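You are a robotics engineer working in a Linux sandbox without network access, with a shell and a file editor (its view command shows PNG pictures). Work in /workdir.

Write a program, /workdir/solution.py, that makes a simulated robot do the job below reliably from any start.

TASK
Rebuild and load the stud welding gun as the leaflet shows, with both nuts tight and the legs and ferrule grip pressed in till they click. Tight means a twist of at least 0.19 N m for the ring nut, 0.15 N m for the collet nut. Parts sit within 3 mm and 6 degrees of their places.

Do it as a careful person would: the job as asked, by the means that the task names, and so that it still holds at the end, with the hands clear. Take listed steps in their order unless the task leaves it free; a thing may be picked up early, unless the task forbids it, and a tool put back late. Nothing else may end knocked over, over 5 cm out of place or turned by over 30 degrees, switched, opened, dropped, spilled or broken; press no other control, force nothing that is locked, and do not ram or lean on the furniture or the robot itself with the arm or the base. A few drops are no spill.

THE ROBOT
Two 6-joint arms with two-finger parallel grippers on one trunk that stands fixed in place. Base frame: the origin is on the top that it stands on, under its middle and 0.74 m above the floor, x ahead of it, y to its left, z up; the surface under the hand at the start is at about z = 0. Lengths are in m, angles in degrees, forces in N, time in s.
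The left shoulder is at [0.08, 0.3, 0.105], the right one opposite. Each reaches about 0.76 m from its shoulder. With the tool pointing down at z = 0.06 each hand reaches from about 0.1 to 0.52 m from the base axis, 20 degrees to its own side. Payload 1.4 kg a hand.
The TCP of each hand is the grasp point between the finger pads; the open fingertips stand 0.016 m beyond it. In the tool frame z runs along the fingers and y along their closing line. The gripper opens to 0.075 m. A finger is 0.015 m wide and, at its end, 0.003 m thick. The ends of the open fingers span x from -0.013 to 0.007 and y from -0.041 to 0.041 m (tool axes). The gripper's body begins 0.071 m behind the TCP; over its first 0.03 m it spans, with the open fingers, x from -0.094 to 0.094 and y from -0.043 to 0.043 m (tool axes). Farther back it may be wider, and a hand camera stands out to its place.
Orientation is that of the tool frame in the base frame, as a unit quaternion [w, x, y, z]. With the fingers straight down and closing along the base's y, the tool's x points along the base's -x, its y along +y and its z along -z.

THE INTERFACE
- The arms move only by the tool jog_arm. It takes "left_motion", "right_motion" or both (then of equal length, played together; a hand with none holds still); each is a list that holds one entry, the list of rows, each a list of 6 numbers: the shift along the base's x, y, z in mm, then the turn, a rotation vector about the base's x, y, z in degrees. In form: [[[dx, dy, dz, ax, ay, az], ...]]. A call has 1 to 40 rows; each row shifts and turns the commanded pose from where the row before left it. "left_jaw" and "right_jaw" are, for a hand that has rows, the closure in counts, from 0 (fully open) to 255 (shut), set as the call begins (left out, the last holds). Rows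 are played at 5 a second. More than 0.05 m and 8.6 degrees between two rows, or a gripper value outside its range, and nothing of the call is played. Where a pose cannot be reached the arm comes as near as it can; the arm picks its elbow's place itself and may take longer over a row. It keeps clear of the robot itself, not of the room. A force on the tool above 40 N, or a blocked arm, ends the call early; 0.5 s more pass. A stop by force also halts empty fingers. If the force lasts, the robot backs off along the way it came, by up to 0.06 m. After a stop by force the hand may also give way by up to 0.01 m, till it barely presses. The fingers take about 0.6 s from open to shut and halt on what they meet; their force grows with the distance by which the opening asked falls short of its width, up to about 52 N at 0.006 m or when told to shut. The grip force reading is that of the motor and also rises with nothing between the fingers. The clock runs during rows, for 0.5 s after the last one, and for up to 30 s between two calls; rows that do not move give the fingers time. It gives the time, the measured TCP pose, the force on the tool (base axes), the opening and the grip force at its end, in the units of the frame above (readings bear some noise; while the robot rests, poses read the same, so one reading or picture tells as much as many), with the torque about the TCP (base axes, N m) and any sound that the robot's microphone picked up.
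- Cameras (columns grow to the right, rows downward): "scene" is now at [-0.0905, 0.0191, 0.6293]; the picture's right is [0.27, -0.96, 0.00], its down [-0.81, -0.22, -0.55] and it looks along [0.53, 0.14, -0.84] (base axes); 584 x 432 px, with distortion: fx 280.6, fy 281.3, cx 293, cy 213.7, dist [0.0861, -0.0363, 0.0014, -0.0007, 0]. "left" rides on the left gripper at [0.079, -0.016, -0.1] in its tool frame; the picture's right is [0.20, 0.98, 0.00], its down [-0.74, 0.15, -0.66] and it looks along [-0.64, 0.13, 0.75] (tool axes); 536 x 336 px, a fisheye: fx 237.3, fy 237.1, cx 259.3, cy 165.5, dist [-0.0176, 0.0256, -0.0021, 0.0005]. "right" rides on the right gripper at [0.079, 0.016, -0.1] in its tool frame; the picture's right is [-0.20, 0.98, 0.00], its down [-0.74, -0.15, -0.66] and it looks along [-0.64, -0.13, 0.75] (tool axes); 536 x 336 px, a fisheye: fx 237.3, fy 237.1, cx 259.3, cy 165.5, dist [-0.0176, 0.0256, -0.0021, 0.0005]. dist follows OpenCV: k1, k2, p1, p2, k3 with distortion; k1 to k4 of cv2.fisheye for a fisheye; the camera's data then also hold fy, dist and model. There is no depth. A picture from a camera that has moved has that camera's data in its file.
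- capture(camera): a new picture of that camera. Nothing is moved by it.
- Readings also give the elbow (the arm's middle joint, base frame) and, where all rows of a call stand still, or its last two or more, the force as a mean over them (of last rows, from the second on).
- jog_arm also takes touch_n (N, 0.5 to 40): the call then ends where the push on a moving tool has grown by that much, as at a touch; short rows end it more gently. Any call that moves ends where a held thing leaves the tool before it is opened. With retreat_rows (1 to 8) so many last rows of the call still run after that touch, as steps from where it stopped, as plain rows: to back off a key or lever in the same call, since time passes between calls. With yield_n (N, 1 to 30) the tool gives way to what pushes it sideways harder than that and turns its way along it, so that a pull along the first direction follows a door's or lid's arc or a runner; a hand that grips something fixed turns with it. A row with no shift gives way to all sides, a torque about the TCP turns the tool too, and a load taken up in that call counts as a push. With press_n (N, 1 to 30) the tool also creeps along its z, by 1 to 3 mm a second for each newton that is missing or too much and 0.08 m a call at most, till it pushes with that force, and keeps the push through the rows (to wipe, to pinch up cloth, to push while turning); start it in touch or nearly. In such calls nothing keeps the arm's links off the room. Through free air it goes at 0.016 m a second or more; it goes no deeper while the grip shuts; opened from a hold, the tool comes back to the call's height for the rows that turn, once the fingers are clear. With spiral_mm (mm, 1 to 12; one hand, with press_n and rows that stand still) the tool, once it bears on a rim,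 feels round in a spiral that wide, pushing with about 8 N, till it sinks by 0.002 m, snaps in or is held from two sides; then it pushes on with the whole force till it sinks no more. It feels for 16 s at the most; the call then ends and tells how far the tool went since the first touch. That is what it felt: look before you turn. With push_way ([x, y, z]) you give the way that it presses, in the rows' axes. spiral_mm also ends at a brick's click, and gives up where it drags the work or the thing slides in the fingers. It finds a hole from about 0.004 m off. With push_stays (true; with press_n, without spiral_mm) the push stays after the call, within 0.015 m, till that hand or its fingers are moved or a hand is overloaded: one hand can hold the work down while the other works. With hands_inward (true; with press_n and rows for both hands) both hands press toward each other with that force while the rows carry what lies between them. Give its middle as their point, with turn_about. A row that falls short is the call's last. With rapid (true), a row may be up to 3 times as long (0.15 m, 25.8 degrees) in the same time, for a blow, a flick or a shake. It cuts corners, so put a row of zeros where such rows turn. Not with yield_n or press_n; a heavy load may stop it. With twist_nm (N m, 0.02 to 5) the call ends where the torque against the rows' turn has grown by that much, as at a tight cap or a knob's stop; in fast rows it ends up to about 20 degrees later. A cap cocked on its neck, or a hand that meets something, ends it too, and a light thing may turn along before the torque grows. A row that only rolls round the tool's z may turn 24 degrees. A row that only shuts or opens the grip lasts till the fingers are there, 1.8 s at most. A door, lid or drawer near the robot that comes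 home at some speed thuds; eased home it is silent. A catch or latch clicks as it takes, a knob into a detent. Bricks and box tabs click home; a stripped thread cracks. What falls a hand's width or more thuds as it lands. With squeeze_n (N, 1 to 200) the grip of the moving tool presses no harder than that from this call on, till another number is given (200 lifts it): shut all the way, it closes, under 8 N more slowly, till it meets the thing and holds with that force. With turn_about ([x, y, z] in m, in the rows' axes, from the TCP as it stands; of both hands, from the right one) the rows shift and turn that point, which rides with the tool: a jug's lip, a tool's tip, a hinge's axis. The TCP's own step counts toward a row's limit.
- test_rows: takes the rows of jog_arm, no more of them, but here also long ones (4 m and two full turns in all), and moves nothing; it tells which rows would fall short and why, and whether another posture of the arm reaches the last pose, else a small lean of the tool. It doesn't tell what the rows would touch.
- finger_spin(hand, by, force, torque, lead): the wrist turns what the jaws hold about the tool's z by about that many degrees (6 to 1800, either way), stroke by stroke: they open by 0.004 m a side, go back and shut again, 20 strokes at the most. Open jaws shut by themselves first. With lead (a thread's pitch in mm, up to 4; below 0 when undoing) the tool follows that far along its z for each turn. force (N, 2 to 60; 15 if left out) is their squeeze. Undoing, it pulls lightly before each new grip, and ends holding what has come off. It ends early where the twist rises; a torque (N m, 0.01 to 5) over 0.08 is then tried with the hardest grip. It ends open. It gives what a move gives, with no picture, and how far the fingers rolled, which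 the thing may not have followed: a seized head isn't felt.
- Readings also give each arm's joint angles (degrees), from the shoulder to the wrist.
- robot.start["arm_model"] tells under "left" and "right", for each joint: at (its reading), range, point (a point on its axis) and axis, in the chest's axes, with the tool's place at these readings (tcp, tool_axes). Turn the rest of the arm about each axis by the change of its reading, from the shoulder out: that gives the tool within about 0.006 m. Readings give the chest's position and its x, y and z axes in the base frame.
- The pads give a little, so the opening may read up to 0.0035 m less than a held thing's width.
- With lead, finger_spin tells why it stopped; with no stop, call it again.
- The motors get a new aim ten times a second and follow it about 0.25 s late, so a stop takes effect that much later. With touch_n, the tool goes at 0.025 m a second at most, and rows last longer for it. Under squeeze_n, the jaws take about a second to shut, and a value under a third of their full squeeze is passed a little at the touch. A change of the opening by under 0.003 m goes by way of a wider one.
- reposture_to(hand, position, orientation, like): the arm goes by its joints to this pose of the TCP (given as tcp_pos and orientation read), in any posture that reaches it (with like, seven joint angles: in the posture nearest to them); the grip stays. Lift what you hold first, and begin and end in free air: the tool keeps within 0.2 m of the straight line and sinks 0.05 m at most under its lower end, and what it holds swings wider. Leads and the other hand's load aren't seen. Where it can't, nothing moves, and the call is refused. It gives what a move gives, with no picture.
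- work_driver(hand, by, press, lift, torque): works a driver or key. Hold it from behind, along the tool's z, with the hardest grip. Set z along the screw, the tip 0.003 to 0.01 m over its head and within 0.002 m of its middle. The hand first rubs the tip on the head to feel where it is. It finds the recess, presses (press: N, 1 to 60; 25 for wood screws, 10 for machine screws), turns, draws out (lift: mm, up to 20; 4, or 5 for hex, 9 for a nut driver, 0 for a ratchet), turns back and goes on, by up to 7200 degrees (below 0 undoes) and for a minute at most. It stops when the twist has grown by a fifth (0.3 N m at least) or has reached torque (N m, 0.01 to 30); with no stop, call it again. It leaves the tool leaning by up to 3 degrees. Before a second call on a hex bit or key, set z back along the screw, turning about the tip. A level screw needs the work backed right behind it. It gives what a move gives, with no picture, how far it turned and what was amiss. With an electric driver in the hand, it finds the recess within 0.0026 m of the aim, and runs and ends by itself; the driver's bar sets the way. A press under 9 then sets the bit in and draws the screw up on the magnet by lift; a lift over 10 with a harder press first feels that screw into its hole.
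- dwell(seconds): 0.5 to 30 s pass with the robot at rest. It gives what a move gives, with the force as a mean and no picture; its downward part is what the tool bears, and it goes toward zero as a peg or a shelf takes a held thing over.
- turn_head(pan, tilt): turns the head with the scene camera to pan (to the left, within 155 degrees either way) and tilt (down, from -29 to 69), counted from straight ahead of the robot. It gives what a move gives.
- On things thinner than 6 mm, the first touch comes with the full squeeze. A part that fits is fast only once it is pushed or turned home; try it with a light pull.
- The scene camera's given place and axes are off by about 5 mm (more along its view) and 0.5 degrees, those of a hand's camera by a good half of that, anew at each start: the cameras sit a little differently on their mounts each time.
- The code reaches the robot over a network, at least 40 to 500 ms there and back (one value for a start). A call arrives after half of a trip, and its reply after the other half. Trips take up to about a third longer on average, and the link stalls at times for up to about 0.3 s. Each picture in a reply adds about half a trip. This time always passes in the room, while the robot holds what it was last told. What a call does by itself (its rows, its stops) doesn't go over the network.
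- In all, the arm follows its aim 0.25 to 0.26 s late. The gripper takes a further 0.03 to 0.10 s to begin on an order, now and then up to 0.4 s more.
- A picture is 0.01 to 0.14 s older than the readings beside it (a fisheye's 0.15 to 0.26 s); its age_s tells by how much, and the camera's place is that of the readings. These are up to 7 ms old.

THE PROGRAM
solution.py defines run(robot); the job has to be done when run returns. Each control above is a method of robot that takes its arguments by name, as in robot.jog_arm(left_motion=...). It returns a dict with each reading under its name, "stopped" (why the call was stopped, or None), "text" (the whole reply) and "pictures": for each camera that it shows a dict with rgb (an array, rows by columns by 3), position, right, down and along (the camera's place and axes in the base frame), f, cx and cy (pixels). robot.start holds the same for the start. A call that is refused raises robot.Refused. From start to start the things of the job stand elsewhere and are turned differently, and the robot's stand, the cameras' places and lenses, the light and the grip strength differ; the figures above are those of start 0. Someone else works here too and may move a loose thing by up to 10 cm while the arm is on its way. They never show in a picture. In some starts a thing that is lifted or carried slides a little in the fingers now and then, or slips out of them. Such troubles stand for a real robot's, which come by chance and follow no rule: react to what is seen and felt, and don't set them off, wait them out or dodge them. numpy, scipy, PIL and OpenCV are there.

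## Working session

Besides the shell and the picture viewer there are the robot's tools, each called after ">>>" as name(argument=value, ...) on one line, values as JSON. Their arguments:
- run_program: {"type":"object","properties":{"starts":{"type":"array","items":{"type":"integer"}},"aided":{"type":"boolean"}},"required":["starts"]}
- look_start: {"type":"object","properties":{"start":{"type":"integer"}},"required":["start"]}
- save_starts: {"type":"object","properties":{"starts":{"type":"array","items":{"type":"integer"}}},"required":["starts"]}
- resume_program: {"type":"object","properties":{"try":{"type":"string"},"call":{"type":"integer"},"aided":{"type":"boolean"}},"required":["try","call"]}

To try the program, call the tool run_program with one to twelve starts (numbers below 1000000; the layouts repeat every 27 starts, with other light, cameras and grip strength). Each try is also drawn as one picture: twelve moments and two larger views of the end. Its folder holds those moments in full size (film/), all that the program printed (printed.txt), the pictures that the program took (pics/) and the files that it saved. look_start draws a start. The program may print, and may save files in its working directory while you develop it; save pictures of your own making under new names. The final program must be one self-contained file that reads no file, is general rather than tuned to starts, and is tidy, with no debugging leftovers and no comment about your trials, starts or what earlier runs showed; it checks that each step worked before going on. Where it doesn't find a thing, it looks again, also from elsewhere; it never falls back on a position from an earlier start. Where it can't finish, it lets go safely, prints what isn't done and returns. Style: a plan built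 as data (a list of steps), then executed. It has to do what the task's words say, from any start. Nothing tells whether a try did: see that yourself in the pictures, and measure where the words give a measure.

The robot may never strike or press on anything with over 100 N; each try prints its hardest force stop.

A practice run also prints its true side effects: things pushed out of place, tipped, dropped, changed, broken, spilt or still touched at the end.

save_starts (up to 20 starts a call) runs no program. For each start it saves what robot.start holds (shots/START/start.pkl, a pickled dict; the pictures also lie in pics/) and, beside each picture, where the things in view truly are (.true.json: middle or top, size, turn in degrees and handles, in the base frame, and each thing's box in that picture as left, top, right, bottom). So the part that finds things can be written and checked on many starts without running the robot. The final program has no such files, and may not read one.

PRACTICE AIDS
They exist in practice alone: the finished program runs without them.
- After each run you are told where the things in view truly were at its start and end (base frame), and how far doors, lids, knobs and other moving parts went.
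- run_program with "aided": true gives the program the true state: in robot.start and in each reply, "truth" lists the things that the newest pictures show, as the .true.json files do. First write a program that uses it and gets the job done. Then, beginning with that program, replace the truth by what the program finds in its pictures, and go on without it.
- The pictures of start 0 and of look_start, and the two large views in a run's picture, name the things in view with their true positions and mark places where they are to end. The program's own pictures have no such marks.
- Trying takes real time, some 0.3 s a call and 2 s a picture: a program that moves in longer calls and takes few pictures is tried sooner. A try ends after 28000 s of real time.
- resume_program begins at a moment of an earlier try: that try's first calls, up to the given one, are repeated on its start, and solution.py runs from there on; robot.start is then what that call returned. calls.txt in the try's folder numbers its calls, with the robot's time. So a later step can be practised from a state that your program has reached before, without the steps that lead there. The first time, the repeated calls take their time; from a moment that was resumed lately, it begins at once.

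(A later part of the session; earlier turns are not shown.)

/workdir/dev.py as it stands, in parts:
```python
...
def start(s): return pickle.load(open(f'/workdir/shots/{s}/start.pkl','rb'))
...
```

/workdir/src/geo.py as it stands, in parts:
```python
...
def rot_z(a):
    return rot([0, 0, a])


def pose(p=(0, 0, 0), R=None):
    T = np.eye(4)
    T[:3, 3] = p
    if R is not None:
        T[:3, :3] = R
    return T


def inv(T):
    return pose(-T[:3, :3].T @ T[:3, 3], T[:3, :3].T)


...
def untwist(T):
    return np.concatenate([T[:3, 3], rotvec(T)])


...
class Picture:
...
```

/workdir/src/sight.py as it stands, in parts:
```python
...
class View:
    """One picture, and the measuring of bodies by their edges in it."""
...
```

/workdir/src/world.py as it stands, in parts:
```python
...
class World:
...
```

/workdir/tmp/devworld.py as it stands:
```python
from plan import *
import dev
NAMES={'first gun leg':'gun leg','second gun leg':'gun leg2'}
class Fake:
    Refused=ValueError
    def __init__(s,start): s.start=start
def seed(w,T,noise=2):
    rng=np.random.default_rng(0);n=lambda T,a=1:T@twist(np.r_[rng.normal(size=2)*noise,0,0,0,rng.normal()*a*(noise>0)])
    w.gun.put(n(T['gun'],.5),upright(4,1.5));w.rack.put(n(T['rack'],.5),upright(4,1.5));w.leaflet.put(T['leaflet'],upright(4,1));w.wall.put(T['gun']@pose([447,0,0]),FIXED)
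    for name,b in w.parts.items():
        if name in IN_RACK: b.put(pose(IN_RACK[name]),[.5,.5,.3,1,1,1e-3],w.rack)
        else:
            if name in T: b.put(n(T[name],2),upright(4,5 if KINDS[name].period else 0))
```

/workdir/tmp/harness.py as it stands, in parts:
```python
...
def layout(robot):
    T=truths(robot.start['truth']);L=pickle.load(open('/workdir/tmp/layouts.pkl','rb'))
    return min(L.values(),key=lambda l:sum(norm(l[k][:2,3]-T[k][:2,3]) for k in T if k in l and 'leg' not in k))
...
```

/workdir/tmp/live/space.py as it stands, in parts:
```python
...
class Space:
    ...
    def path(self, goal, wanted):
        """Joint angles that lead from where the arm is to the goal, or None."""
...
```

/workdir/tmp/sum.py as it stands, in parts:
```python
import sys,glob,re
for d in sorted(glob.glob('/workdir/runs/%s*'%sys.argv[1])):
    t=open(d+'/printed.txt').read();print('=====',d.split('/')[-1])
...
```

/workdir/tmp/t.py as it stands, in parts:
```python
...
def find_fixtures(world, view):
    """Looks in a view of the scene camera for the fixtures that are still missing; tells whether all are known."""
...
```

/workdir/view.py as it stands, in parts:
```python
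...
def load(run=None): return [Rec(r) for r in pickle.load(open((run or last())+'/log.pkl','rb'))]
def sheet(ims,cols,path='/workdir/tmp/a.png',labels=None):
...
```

>>> run_program(starts=[54,57,63,66,69,70,71,75,79,80], aided=true)

```text
start 54: the program ran to its end; ended at 60 s after 24 calls; force stops 0; side effects: none; picture: runs/033_start54/film.png
truly, at the start (base frame, m): plunge spring middle [0.274, 0.303, 0.011], turned -62.0 degrees; gun piston middle [0.202, 0.465, 0.029], turned -114.0 degrees; dust bellows middle [0.445, 0.298, 0.011], turned -103.0 degrees; stud collet middle [0.171, 0.168, 0.019], turned 14.0 degrees; long weld stud middle [0.33, -0.095, 0.029], turned -90.0 degrees; foot plate middle [0.358, 0.032, 0.006], turned 22.0 degrees; ceramic ferrule middle [0.177, -0.135, 0.008], turned -148.0 degrees; ring nut middle [0.316, 0.484, 0.008], turned -40.0 degrees; collet nut middle [0.417, 0.228, 0.008], turned -96.0 degrees; gun leg middle [0.33, -0.145, 0.063], turned -90.0 degrees; gun leg middle [0.33, -0.195, 0.063], turned -90.0 degrees; ferrule grip middle [0.41, -0.078, 0.01], turned -79.0 degrees; leaflet middle [0.587, 0.433, 0.133], turned -87.0 degrees
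truly, at the end (base frame, m): plunge spring middle [0.274, 0.303, 0.011], turned -62.0 degrees; gun piston middle [0.202, 0.465, 0.029], turned -114.0 degrees; dust bellows middle [0.445, 0.298, 0.011], turned -103.0 degrees; stud collet middle [0.171, 0.168, 0.019], turned 14.0 degrees; long weld stud middle [0.33, -0.095, 0.029], turned -90.0 degrees; foot plate middle [0.358, 0.032, 0.006], turned 22.0 degrees; ceramic ferrule middle [0.177, -0.135, 0.008], turned -148.0 degrees; ring nut middle [0.316, 0.484, 0.008], turned -40.0 degrees; collet nut middle [0.417, 0.228, 0.008], turned -96.0 degrees; gun leg middle [0.33, -0.145, 0.063], turned -90.0 degrees; gun leg middle [0.33, -0.195, 0.063], turned -90.0 degrees; ferrule grip middle [0.41, -0.078, 0.01], turned -79.0 degrees; leaflet middle [0.587, 0.433, 0.133], turned -87.0 degrees
real 30 s cpu 4 s

start 57: the program ran to its end; ended at 60 s after 24 calls; force stops 0; side effects: none; picture: runs/033_start57/film.png
truly, at the start (base frame, m): plunge spring middle [0.463, 0.045, 0.011], turned 107.0 degrees; gun piston middle [0.593, 0.364, 0.029], turned -173.0 degrees; dust bellows middle [0.549, 0.317, 0.011], turned -129.0 degrees; stud collet middle [0.279, -0.129, 0.019], turned 175.0 degrees; long weld stud middle [0.237, -0.018, 0.029], turned -135.0 degrees; foot plate middle [0.209, 0.312, 0.006], turned -114.0 degrees; ceramic ferrule middle [0.27, -0.087, 0.008], turned 47.0 degrees; ring nut middle [0.361, 0.447, 0.008], turned -47.0 degrees; collet nut middle [0.513, 0.375, 0.008], turned 142.0 degrees; gun leg middle [0.202, -0.053, 0.063], turned -135.0 degrees; gun leg middle [0.166, -0.088, 0.063], turned -135.0 degrees; ferrule grip middle [0.37, 0.291, 0.01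], turned -117.0 degrees; leaflet middle [0.766, 0.198, 0.133], turned -154.0 degrees
truly, at the end (base frame, m): plunge spring middle [0.463, 0.045, 0.011], turned 107.0 degrees; gun piston middle [0.593, 0.364, 0.029], turned -173.0 degrees; dust bellows middle [0.549, 0.317, 0.011], turned -129.0 degrees; stud collet middle [0.279, -0.129, 0.019], turned 175.0 degrees; long weld stud middle [0.237, -0.018, 0.029], turned -135.0 degrees; foot plate middle [0.209, 0.312, 0.006], turned -114.0 degrees; ceramic ferrule middle [0.27, -0.087, 0.008], turned 47.0 degrees; ring nut middle [0.361, 0.447, 0.008], turned -47.0 degrees; collet nut middle [0.513, 0.375, 0.008], turned 142.0 degrees; gun leg middle [0.202, -0.053, 0.063], turned -135.0 degrees; gun leg middle [0.166, -0.088, 0.063], turned -135.0 degrees; ferrule grip middle [0.37, 0.291, 0.01], turned -117.0 degrees
real 30 s cpu 4 s

start 63: the program ran to its end; ended at 78 s after 24 calls; force stops 0; side effects: none; picture: runs/033_start63/film.png
truly, at the start (base frame, m): plunge spring middle [0.129, 0.128, 0.011], turned 76.0 degrees; gun piston middle [0.267, 0.245, 0.029], turned -37.0 degrees; dust bellows middle [0.229, 0.418, 0.011], turned 46.0 degrees; stud collet middle [0.442, 0.122, 0.019], turned -150.0 degrees; long weld stud middle [0.33, -0.095, 0.029], turned -90.0 degrees; foot plate middle [0.159, 0.001, 0.006], turned 26.0 degrees; ceramic ferrule middle [0.076, -0.127, 0.008], turned -75.0 degrees; ring nut middle [0.189, 0.295, 0.008], turned 90.0 degrees; collet nut middle [0.284, 0.361, 0.008], turned 6.0 degrees; gun leg middle [0.33, -0.145, 0.063], turned -90.0 degrees; gun leg middle [0.33, -0.195, 0.063], turned -90.0 degrees; ferrule grip middle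 [0.423, 0.05, 0.01], turned -131.0 degrees; leaflet middle [0.483, 0.527, 0.133], turned -92.0 degrees
truly, at the end (base frame, m): plunge spring middle [0.129, 0.128, 0.011], turned 76.0 degrees; gun piston middle [0.267, 0.245, 0.029], turned -37.0 degrees; dust bellows middle [0.229, 0.418, 0.011], turned 46.0 degrees; stud collet middle [0.442, 0.122, 0.019], turned -150.0 degrees; long weld stud middle [0.33, -0.095, 0.029], turned -90.0 degrees; foot plate middle [0.159, 0.001, 0.006], turned 26.0 degrees; ceramic ferrule middle [0.076, -0.127, 0.008], turned -75.0 degrees; ring nut middle [0.189, 0.295, 0.008], turned 90.0 degrees; collet nut middle [0.284, 0.361, 0.008], turned 6.0 degrees; gun leg middle [0.33, -0.145, 0.063], turned -90.0 degrees; gun leg middle [0.33, -0.195, 0.063], turned -90.0 degrees; ferrule grip middle [0.423, 0.05, 0.01], turned -131.0 degrees; leaflet middle [0.483, 0.527, 0.133], turned -92.0 degrees
real 39 s cpu 4 s

start 66: the program ran to its end; ended at 57 s after 24 calls; force stops 0; side effects: none; picture: runs/033_start66/film.png
truly, at the start (base frame, m): plunge spring middle [0.174, 0.061, 0.011], turned -152.0 degrees; gun piston middle [0.351, 0.34, 0.029], turned 38.0 degrees; dust bellows middle [0.345, 0.426, 0.011], turned -18.0 degrees; stud collet middle [0.435, 0.096, 0.019], turned 156.0 degrees; long weld stud middle [0.38, -0.095, 0.029], turned -90.0 degrees; foot plate middle [0.287, -0.245, 0.006], turned 175.0 degrees; ceramic ferrule middle [0.292, 0.029, 0.008], turned 56.0 degrees; ring nut middle [0.245, 0.465, 0.008], turned 35.0 degrees; collet nut middle [0.189, 0.131, 0.008], turned 119.0 degrees; gun leg middle [0.38, -0.145, 0.063], turned -90.0 degrees; gun leg middle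 [0.38, -0.195, 0.063], turned -90.0 degrees; ferrule grip middle [0.523, 0.082, 0.01], turned 97.0 degrees; leaflet middle [0.636, 0.485, 0.133], turned -98.0 degrees
truly, at the end (base frame, m): plunge spring middle [0.174, 0.061, 0.011], turned -152.0 degrees; gun piston middle [0.351, 0.34, 0.029], turned 38.0 degrees; dust bellows middle [0.345, 0.426, 0.011], turned -18.0 degrees; stud collet middle [0.435, 0.096, 0.019], turned 156.0 degrees; long weld stud middle [0.38, -0.095, 0.029], turned -90.0 degrees; foot plate middle [0.287, -0.245, 0.006], turned 175.0 degrees; ceramic ferrule middle [0.292, 0.029, 0.008], turned 56.0 degrees; ring nut middle [0.245, 0.465, 0.008], turned 35.0 degrees; collet nut middle [0.189, 0.131, 0.008], turned 119.0 degrees; gun leg middle [0.38, -0.145, 0.063], turned -90.0 degrees; gun leg middle [0.38, -0.195, 0.063], turned -90.0 degrees; ferrule grip middle [0.523, 0.082, 0.01], turned 97.0 degrees
real 32 s cpu 4 s

start 69: the program ran to its end; ended at 65 s after 24 calls; force stops 0; side effects: none; picture: runs/033_start69/film.png
truly, at the start (base frame, m): plunge spring middle [0.372, 0.219, 0.011], turned 147.0 degrees; dust bellows middle [0.153, 0.509, 0.011], turned -17.0 degrees; stud collet middle [0.258, 0.001, 0.019], turned 27.0 degrees; long weld stud middle [0.33, -0.095, 0.029], turned -90.0 degrees; foot plate middle [0.43, 0.054, 0.006], turned -96.0 degrees; ceramic ferrule middle [0.255, -0.178, 0.008], turned 121.0 degrees; ring nut middle [0.306, 0.377, 0.008], turned -177.0 degrees; collet nut middle [0.299, 0.561, 0.008], turned 63.0 degrees; gun leg middle [0.33, -0.145, 0.063], turned -90.0 degrees; gun leg middle [0.33, -0.195, 0.063], turned -90.0 degrees; ferrule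 grip middle [0.191, 0.251, 0.01], turned -69.0 degrees; leaflet middle [0.566, 0.453, 0.133], turned -78.0 degrees
truly, at the end (base frame, m): gun piston middle [0.131, 0.365, 0.029], turned 169.0 degrees; stud collet middle [0.258, 0.001, 0.019], turned 27.0 degrees; long weld stud middle [0.33, -0.095, 0.029], turned -90.0 degrees; foot plate middle [0.43, 0.054, 0.006], turned -96.0 degrees; ceramic ferrule middle [0.255, -0.178, 0.008], turned 121.0 degrees; ring nut middle [0.306, 0.377, 0.008], turned -177.0 degrees; collet nut middle [0.299, 0.561, 0.008], turned 63.0 degrees; gun leg middle [0.33, -0.145, 0.063], turned -90.0 degrees; gun leg middle [0.33, -0.195, 0.063], turned -90.0 degrees; ferrule grip middle [0.191, 0.251, 0.01], turned -69.0 degrees; leaflet middle [0.566, 0.453, 0.133], turned -78.0 degrees
real 33 s cpu 4 s

start 70: the program ran to its end; ended at 56 s after 24 calls; force stops 0; side effects: none; picture: runs/033_start70/film.png
truly, at the start (base frame, m): plunge spring middle [0.228, 0.234, 0.011], turned 93.0 degrees; gun piston middle [0.068, -0.144, 0.029], turned -18.0 degrees; dust bellows middle [0.365, -0.066, 0.011], turned 15.0 degrees; stud collet middle [0.343, -0.248, 0.019], turned -88.0 degrees; long weld stud middle [0.33, -0.395, 0.029], turned -90.0 degrees; foot plate middle [0.06, -0.472, 0.006], turned 49.0 degrees; ceramic ferrule middle [0.124, -0.224, 0.008], turned 75.0 degrees; ring nut middle [0.292, -0.008, 0.008], turned -87.0 degrees; collet nut middle [0.156, -0.146, 0.008], turned 90.0 degrees; gun leg middle [0.33, -0.445, 0.063], turned -90.0 degrees; gun leg middle [0.33, -0.495, 0.063], turned -90.0 degrees; ferrule grip middle [0.392, -0.553, 0.01], turned -39.0 degrees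; leaflet middle [0.518, 0.097, 0.133], turned -91.0 degrees
truly, at the end (base frame, m): plunge spring middle [0.228, 0.234, 0.011], turned 93.0 degrees; gun piston middle [0.068, -0.144, 0.029], turned -18.0 degrees; dust bellows middle [0.365, -0.066, 0.011], turned 15.0 degrees; stud collet middle [0.343, -0.248, 0.019], turned -88.0 degrees; long weld stud middle [0.33, -0.395, 0.029], turned -90.0 degrees; foot plate middle [0.06, -0.472, 0.006], turned 49.0 degrees; ceramic ferrule middle [0.124, -0.224, 0.008], turned 75.0 degrees; ring nut middle [0.292, -0.008, 0.008], turned -87.0 degrees; collet nut middle [0.156, -0.146, 0.008], turned 90.0 degrees; gun leg middle [0.33, -0.445, 0.063], turned -90.0 degrees; gun leg middle [0.33, -0.495, 0.063], turned -90.0 degrees; ferrule grip middle [0.392, -0.553, 0.01], turned -39.0 degrees
real 30 s cpu 4 s

start 71: the program ran to its end; ended at 70 s after 24 calls; force stops 0; side effects: none; picture: runs/033_start71/film.png
truly, at the start (base frame, m): plunge spring middle [0.264, -0.254, 0.011], turned -23.0 degrees; gun piston middle [0.334, 0.286, 0.029], turned 37.0 degrees; dust bellows middle [0.483, 0.258, 0.011], turned 175.0 degrees; stud collet middle [0.425, -0.144, 0.019], turned -163.0 degrees; long weld stud middle [0.38, -0.245, 0.029], turned -90.0 degrees; foot plate middle [0.199, 0.111, 0.006], turned -89.0 degrees; ceramic ferrule middle [0.362, -0.429, 0.008], turned -3.0 degrees; ring nut middle [0.378, 0.181, 0.008], turned -95.0 degrees; collet nut middle [0.427, 0.072, 0.008], turned 145.0 degrees; gun leg middle [0.38, -0.295, 0.063], turned -90.0 degrees; gun leg middle [0.38, -0.345, 0.063], turned -90.0 degrees; ferrule grip middle [0.541, -0.08, 0.01], turned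 -90.0 degrees; leaflet middle [0.634, 0.306, 0.133], turned -86.0 degrees
truly, at the end (base frame, m): plunge spring middle [0.264, -0.254, 0.011], turned -23.0 degrees; gun piston middle [0.334, 0.286, 0.029], turned 37.0 degrees; dust bellows middle [0.483, 0.258, 0.011], turned 175.0 degrees; stud collet middle [0.425, -0.144, 0.019], turned -163.0 degrees; long weld stud middle [0.38, -0.245, 0.029], turned -90.0 degrees; foot plate middle [0.199, 0.111, 0.006], turned -89.0 degrees; ceramic ferrule middle [0.362, -0.429, 0.008], turned -3.0 degrees; ring nut middle [0.378, 0.181, 0.008], turned -95.0 degrees; collet nut middle [0.427, 0.072, 0.008], turned 145.0 degrees; gun leg middle [0.38, -0.295, 0.063], turned -90.0 degrees; gun leg middle [0.38, -0.345, 0.063], turned -90.0 degrees; ferrule grip middle [0.541, -0.08, 0.01], turned -90.0 degrees
real 35 s cpu 4 s

start 75: the program ran to its end; ended at 70 s after 26 calls; force stops 0; side effects: none; picture: runs/033_start75/film.png
truly, at the start (base frame, m): plunge spring middle [0.231, -0.118, 0.011], turned -104.0 degrees; gun piston middle [0.139, 0.098, 0.029], turned 101.0 degrees; dust bellows middle [0.114, 0.169, 0.011], turned -106.0 degrees; stud collet middle [0.477, -0.272, 0.019], turned 139.0 degrees; long weld stud middle [0.442, -0.117, 0.029], turned -45.0 degrees; foot plate middle [0.304, -0.277, 0.006], turned 157.0 degrees; ceramic ferrule middle [0.341, 0.065, 0.008], turned -24.0 degrees; ring nut middle [0.208, 0.245, 0.008], turned 174.0 degrees; collet nut middle [0.076, 0.035, 0.008], turned 146.0 degrees; gun leg middle [0.477, -0.152, 0.063], turned -45.0 degrees; gun leg middle [0.513, -0.187, 0.063], turned -45.0 degrees; ferrule grip middle [0.207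, -0.171, 0.01], turned 74.0 degrees; leaflet middle [0.265, 0.417, 0.133], turned -42.0 degrees
truly, at the end (base frame, m): plunge spring middle [0.231, -0.118, 0.011], turned -104.0 degrees; gun piston middle [0.139, 0.098, 0.029], turned 101.0 degrees; dust bellows middle [0.114, 0.169, 0.011], turned -106.0 degrees; stud collet middle [0.477, -0.272, 0.019], turned 139.0 degrees; long weld stud middle [0.442, -0.117, 0.029], turned -45.0 degrees; foot plate middle [0.304, -0.277, 0.006], turned 157.0 degrees; ceramic ferrule middle [0.341, 0.065, 0.008], turned -24.0 degrees; ring nut middle [0.208, 0.245, 0.008], turned 174.0 degrees; collet nut middle [0.076, 0.035, 0.008], turned 146.0 degrees; gun leg middle [0.477, -0.152, 0.063], turned -45.0 degrees; gun leg middle [0.513, -0.187, 0.063], turned -45.0 degrees; ferrule grip middle [0.207, -0.171, 0.01], turned 74.0 degrees; leaflet middle [0.265, 0.417, 0.133], turned -42.0 degrees
real 37 s cpu 4 s

start 79: the program ran to its end; ended at 60 s after 24 calls; force stops 0; side effects: none; picture: runs/033_start79/film.png
truly, at the start (base frame, m): plunge spring middle [0.178, 0.034, 0.011], turned -83.0 degrees; gun piston middle [0.331, 0.173, 0.029], turned 167.0 degrees; dust bellows middle [0.339, 0.432, 0.011], turned -79.0 degrees; stud collet middle [0.42, -0.212, 0.019], turned 170.0 degrees; long weld stud middle [0.33, -0.195, 0.029], turned -90.0 degrees; foot plate middle [0.185, -0.226, 0.006], turned -39.0 degrees; ceramic ferrule middle [0.004, -0.188, 0.008], turned -159.0 degrees; ring nut middle [0.393, 0.088, 0.008], turned 114.0 degrees; collet nut middle [0.279, 0.237, 0.008], turned 22.0 degrees; gun leg middle [0.33, -0.245, 0.063], turned -90.0 degrees; gun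 leg middle [0.33, -0.295, 0.063], turned -90.0 degrees; ferrule grip middle [0.403, -0.016, 0.01], turned 1.0 degrees; leaflet middle [0.483, 0.388, 0.133], turned -91.0 degrees
truly, at the end (base frame, m): plunge spring middle [0.178, 0.034, 0.011], turned -83.0 degrees; gun piston middle [0.331, 0.173, 0.029], turned 167.0 degrees; dust bellows middle [0.339, 0.432, 0.011], turned -79.0 degrees; stud collet middle [0.42, -0.212, 0.019], turned 170.0 degrees; long weld stud middle [0.33, -0.195, 0.029], turned -90.0 degrees; foot plate middle [0.185, -0.226, 0.006], turned -39.0 degrees; ceramic ferrule middle [0.004, -0.188, 0.008], turned -159.0 degrees; ring nut middle [0.393, 0.088, 0.008], turned 114.0 degrees; collet nut middle [0.279, 0.237, 0.008], turned 22.0 degrees; gun leg middle [0.33, -0.245, 0.063], turned -90.0 degrees; gun leg middle [0.33, -0.295, 0.063], turned -90.0 degrees; ferrule grip middle [0.403, -0.016, 0.01], turned 1.0 degrees; leaflet middle [0.483, 0.388, 0.133], turned -91.0 degrees
real 33 s cpu 4 s

start 80: the program ran to its end; ended at 55 s after 24 calls; force stops 0; side effects: none; picture: runs/033_start80/film.png
truly, at the start (base frame, m): plunge spring middle [0.181, 0.065, 0.011], turned 152.0 degrees; gun piston middle [0.238, 0.173, 0.029], turned 44.0 degrees; dust bellows middle [0.416, -0.004, 0.011], turned -46.0 degrees; stud collet middle [0.385, -0.286, 0.019], turned -150.0 degrees; long weld stud middle [0.33, -0.195, 0.029], turned -90.0 degrees; foot plate middle [0.229, -0.136, 0.006], turned -169.0 degrees; ceramic ferrule middle [0.434, -0.281, 0.008], turned -108.0 degrees; ring nut middle [0.398, 0.24, 0.008], turned 140.0 degrees; collet nut middle [0.131, 0.108, 0.008], turned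 -40.0 degrees; gun leg middle [0.33, -0.245, 0.063], turned -90.0 degrees; gun leg middle [0.33, -0.295, 0.063], turned -90.0 degrees; ferrule grip middle [0.142, -0.016, 0.01], turned -170.0 degrees; leaflet middle [0.584, 0.326, 0.133], turned -97.0 degrees
truly, at the end (base frame, m): plunge spring middle [0.181, 0.065, 0.011], turned 152.0 degrees; gun piston middle [0.238, 0.173, 0.029], turned 44.0 degrees; dust bellows middle [0.416, -0.004, 0.011], turned -46.0 degrees; stud collet middle [0.385, -0.286, 0.019], turned -150.0 degrees; long weld stud middle [0.33, -0.195, 0.029], turned -90.0 degrees; foot plate middle [0.229, -0.136, 0.006], turned -169.0 degrees; ceramic ferrule middle [0.434, -0.281, 0.008], turned -108.0 degrees; ring nut middle [0.398, 0.24, 0.008], turned 140.0 degrees; collet nut middle [0.131, 0.108, 0.008], turned -40.0 degrees; gun leg middle [0.33, -0.245, 0.063], turned -90.0 degrees; gun leg middle [0.33, -0.295, 0.063], turned -90.0 degrees; ferrule grip middle [0.142, -0.016, 0.01], turned -170.0 degrees; leaflet middle [0.584, 0.326, 0.133], turned -97.0 degrees
real 29 s cpu 4 s
```

```bash
cd /workdir && python3 - <<'E'
import sys,pickle;sys.path[:0]=['/workdir','/workdir/src','/workdir/tmp']
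from geo import *
L=pickle.load(open('tmp/layouts.pkl','rb'));L[15]['gun piston']=pose((131,365,0),rot_z(169));pickle.dump(L,open('tmp/layouts.pkl','wb'))
E
cat > tmp/snaps.py <<'E'
from dev import *
from devworld import *
Ls=pickle.load(open('/workdir/tmp/layouts.pkl','rb'));S0=start(0)
def picture(png,data):
    g,f,c,k,fe=data;return Picture(dict(right=g[:3,0],down=g[:3,1],along=g[:3,2],position=g[:3,3]/1000,rgb=cv2.imdecode(png,1),f=f[0],fy=f[1],cx=c[0],cy=c[1],dist=k[:5 if not fe else 4],model='fisheye' if fe else None))
BASE=World(Fake(S0));BASE.first_views=None;BASE=pickle.dumps(BASE)
def replay(snap,fresh=False,colours=None):
    c,st,png,data=snap;belief,cams,bodies,arms=pickle.loads(st);w=pickle.loads(BASE);p=picture(png,data);w.table_colours={} if colours is None else colours
    if fresh:
        w.head.local=p.given
        for k,(wr,q,wd) in arms.items(): a=w.arms[k];a.joints=a.wrist.joints=q;a.width=wd
    else:
        w.belief,w.cameras,w.bodies=belief,cams,bodies;w.gun,w.rack,w.leaflet,w.wall=bodies[:4];w.fixtures=bodies[:7];w.parts={b.name:b for b in bodies[7:]};w.head=cams['scene'].parent
        for k,(wr,q,wd) in arms.items(): a=w.arms[k];a.wrist=wr;a.joints=q;a.width=wd
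    for b in w.parts.values(): b.kind=KINDS[b.name]
    return w,View(w,c,p)
def runs(pre='033'): return [(int(d.split('start')[1]),pickle.load(open(d+'/snaps.pkl','rb'))) for d in sorted(glob.glob('/workdir/runs/%s*'%pre))]
def err(b,T): d=untwist(inv(T)@b.pose);return '%s(%.0f,%.0f,%.1f)'%('' if b.found else 'NO',d[0],d[1],d[5])
E
cat > tmp/fx.py <<'E'
from snaps import *
ims=[]
for s,S in runs():
    T=Ls[s%27];o=[]
    for i in (0,1):
        w,v=replay(S[i],True);find_fixtures(w,v);W=inv(T['gun']@pose([447,0,0]))@w.wall.pose
        o+=[err(w.gun,T['gun']),err(w.rack,T['rack']),err(w.leaflet,T['leaflet']),'W%.0f |'%W[0,3]]
        if s in (54,63,75): ims.append(v.picture.rgb)
    print(s,*o)
sheet(ims[::2]+ims[1::2],3)
E
./py tmp/fx.py
```

```text
54 (-0,3,0.4) (2,2,0.6) (-5,-3,0.2) W0 | (-0,4,0.5) (3,3,0.7) (-7,-3,0.2) W2 |
57 (-2,-0,0.1) (-3,-0,-0.3) (2,-2,0.3) W-4 | (-1,0,0.1) (-2,-0,-0.4) (1,-1,0.3) W2 |
63 (-1,-6,-0.2) (-1,-7,-0.0) (8,-1,0.3) W-1 | (1,-4,-0.2) (0,-6,-0.2) (6,1,0.2) W-2 |
66 (-4,-9,-0.2) (-4,-10,-0.2) (12,-4,-0.4) W-6 | (-4,-8,-0.1) (-4,-9,-0.1) (10,-4,-0.2) W-5 |
69 (4,-9,0.0) (4,-10,0.1) (10,-1,-0.0) W3 | (6,-8,-0.1) (5,-10,-0.1) (11,3,-0.3) W3 |
70 (5,5,-0.7) (3,4,-0.7) (-4,7,-0.1) W7 | (4,9,-0.6) (3,8,-0.7) (-8,6,-0.0) W6 |
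71 (-0,-4,-0.3) (-1,-3,-0.3) (5,-0,-0.3) W-6 | (-1,-5,-0.3) (-1,-4,-0.3) (6,-1,-0.4) W-8 |
75 (0,2,0.2) (2,2,-0.3) NO(114,-18,63.1) W0 | (1,2,0.3) (2,2,-0.2) NO(112,-21,64.5) W5 |
79 (1,-1,-0.4) (-1,-1,-0.2) (3,2,-0.1) W-7 | (2,-0,-0.5) (1,-0,-0.3) (2,5,-0.2) W-1 |
80 (-1,7,0.7) (1,8,-0.7) (-9,-7,0.2) W-5 | (-0,7,0.7) (2,8,-0.4) (-10,-6,0.2) W-4 |
```

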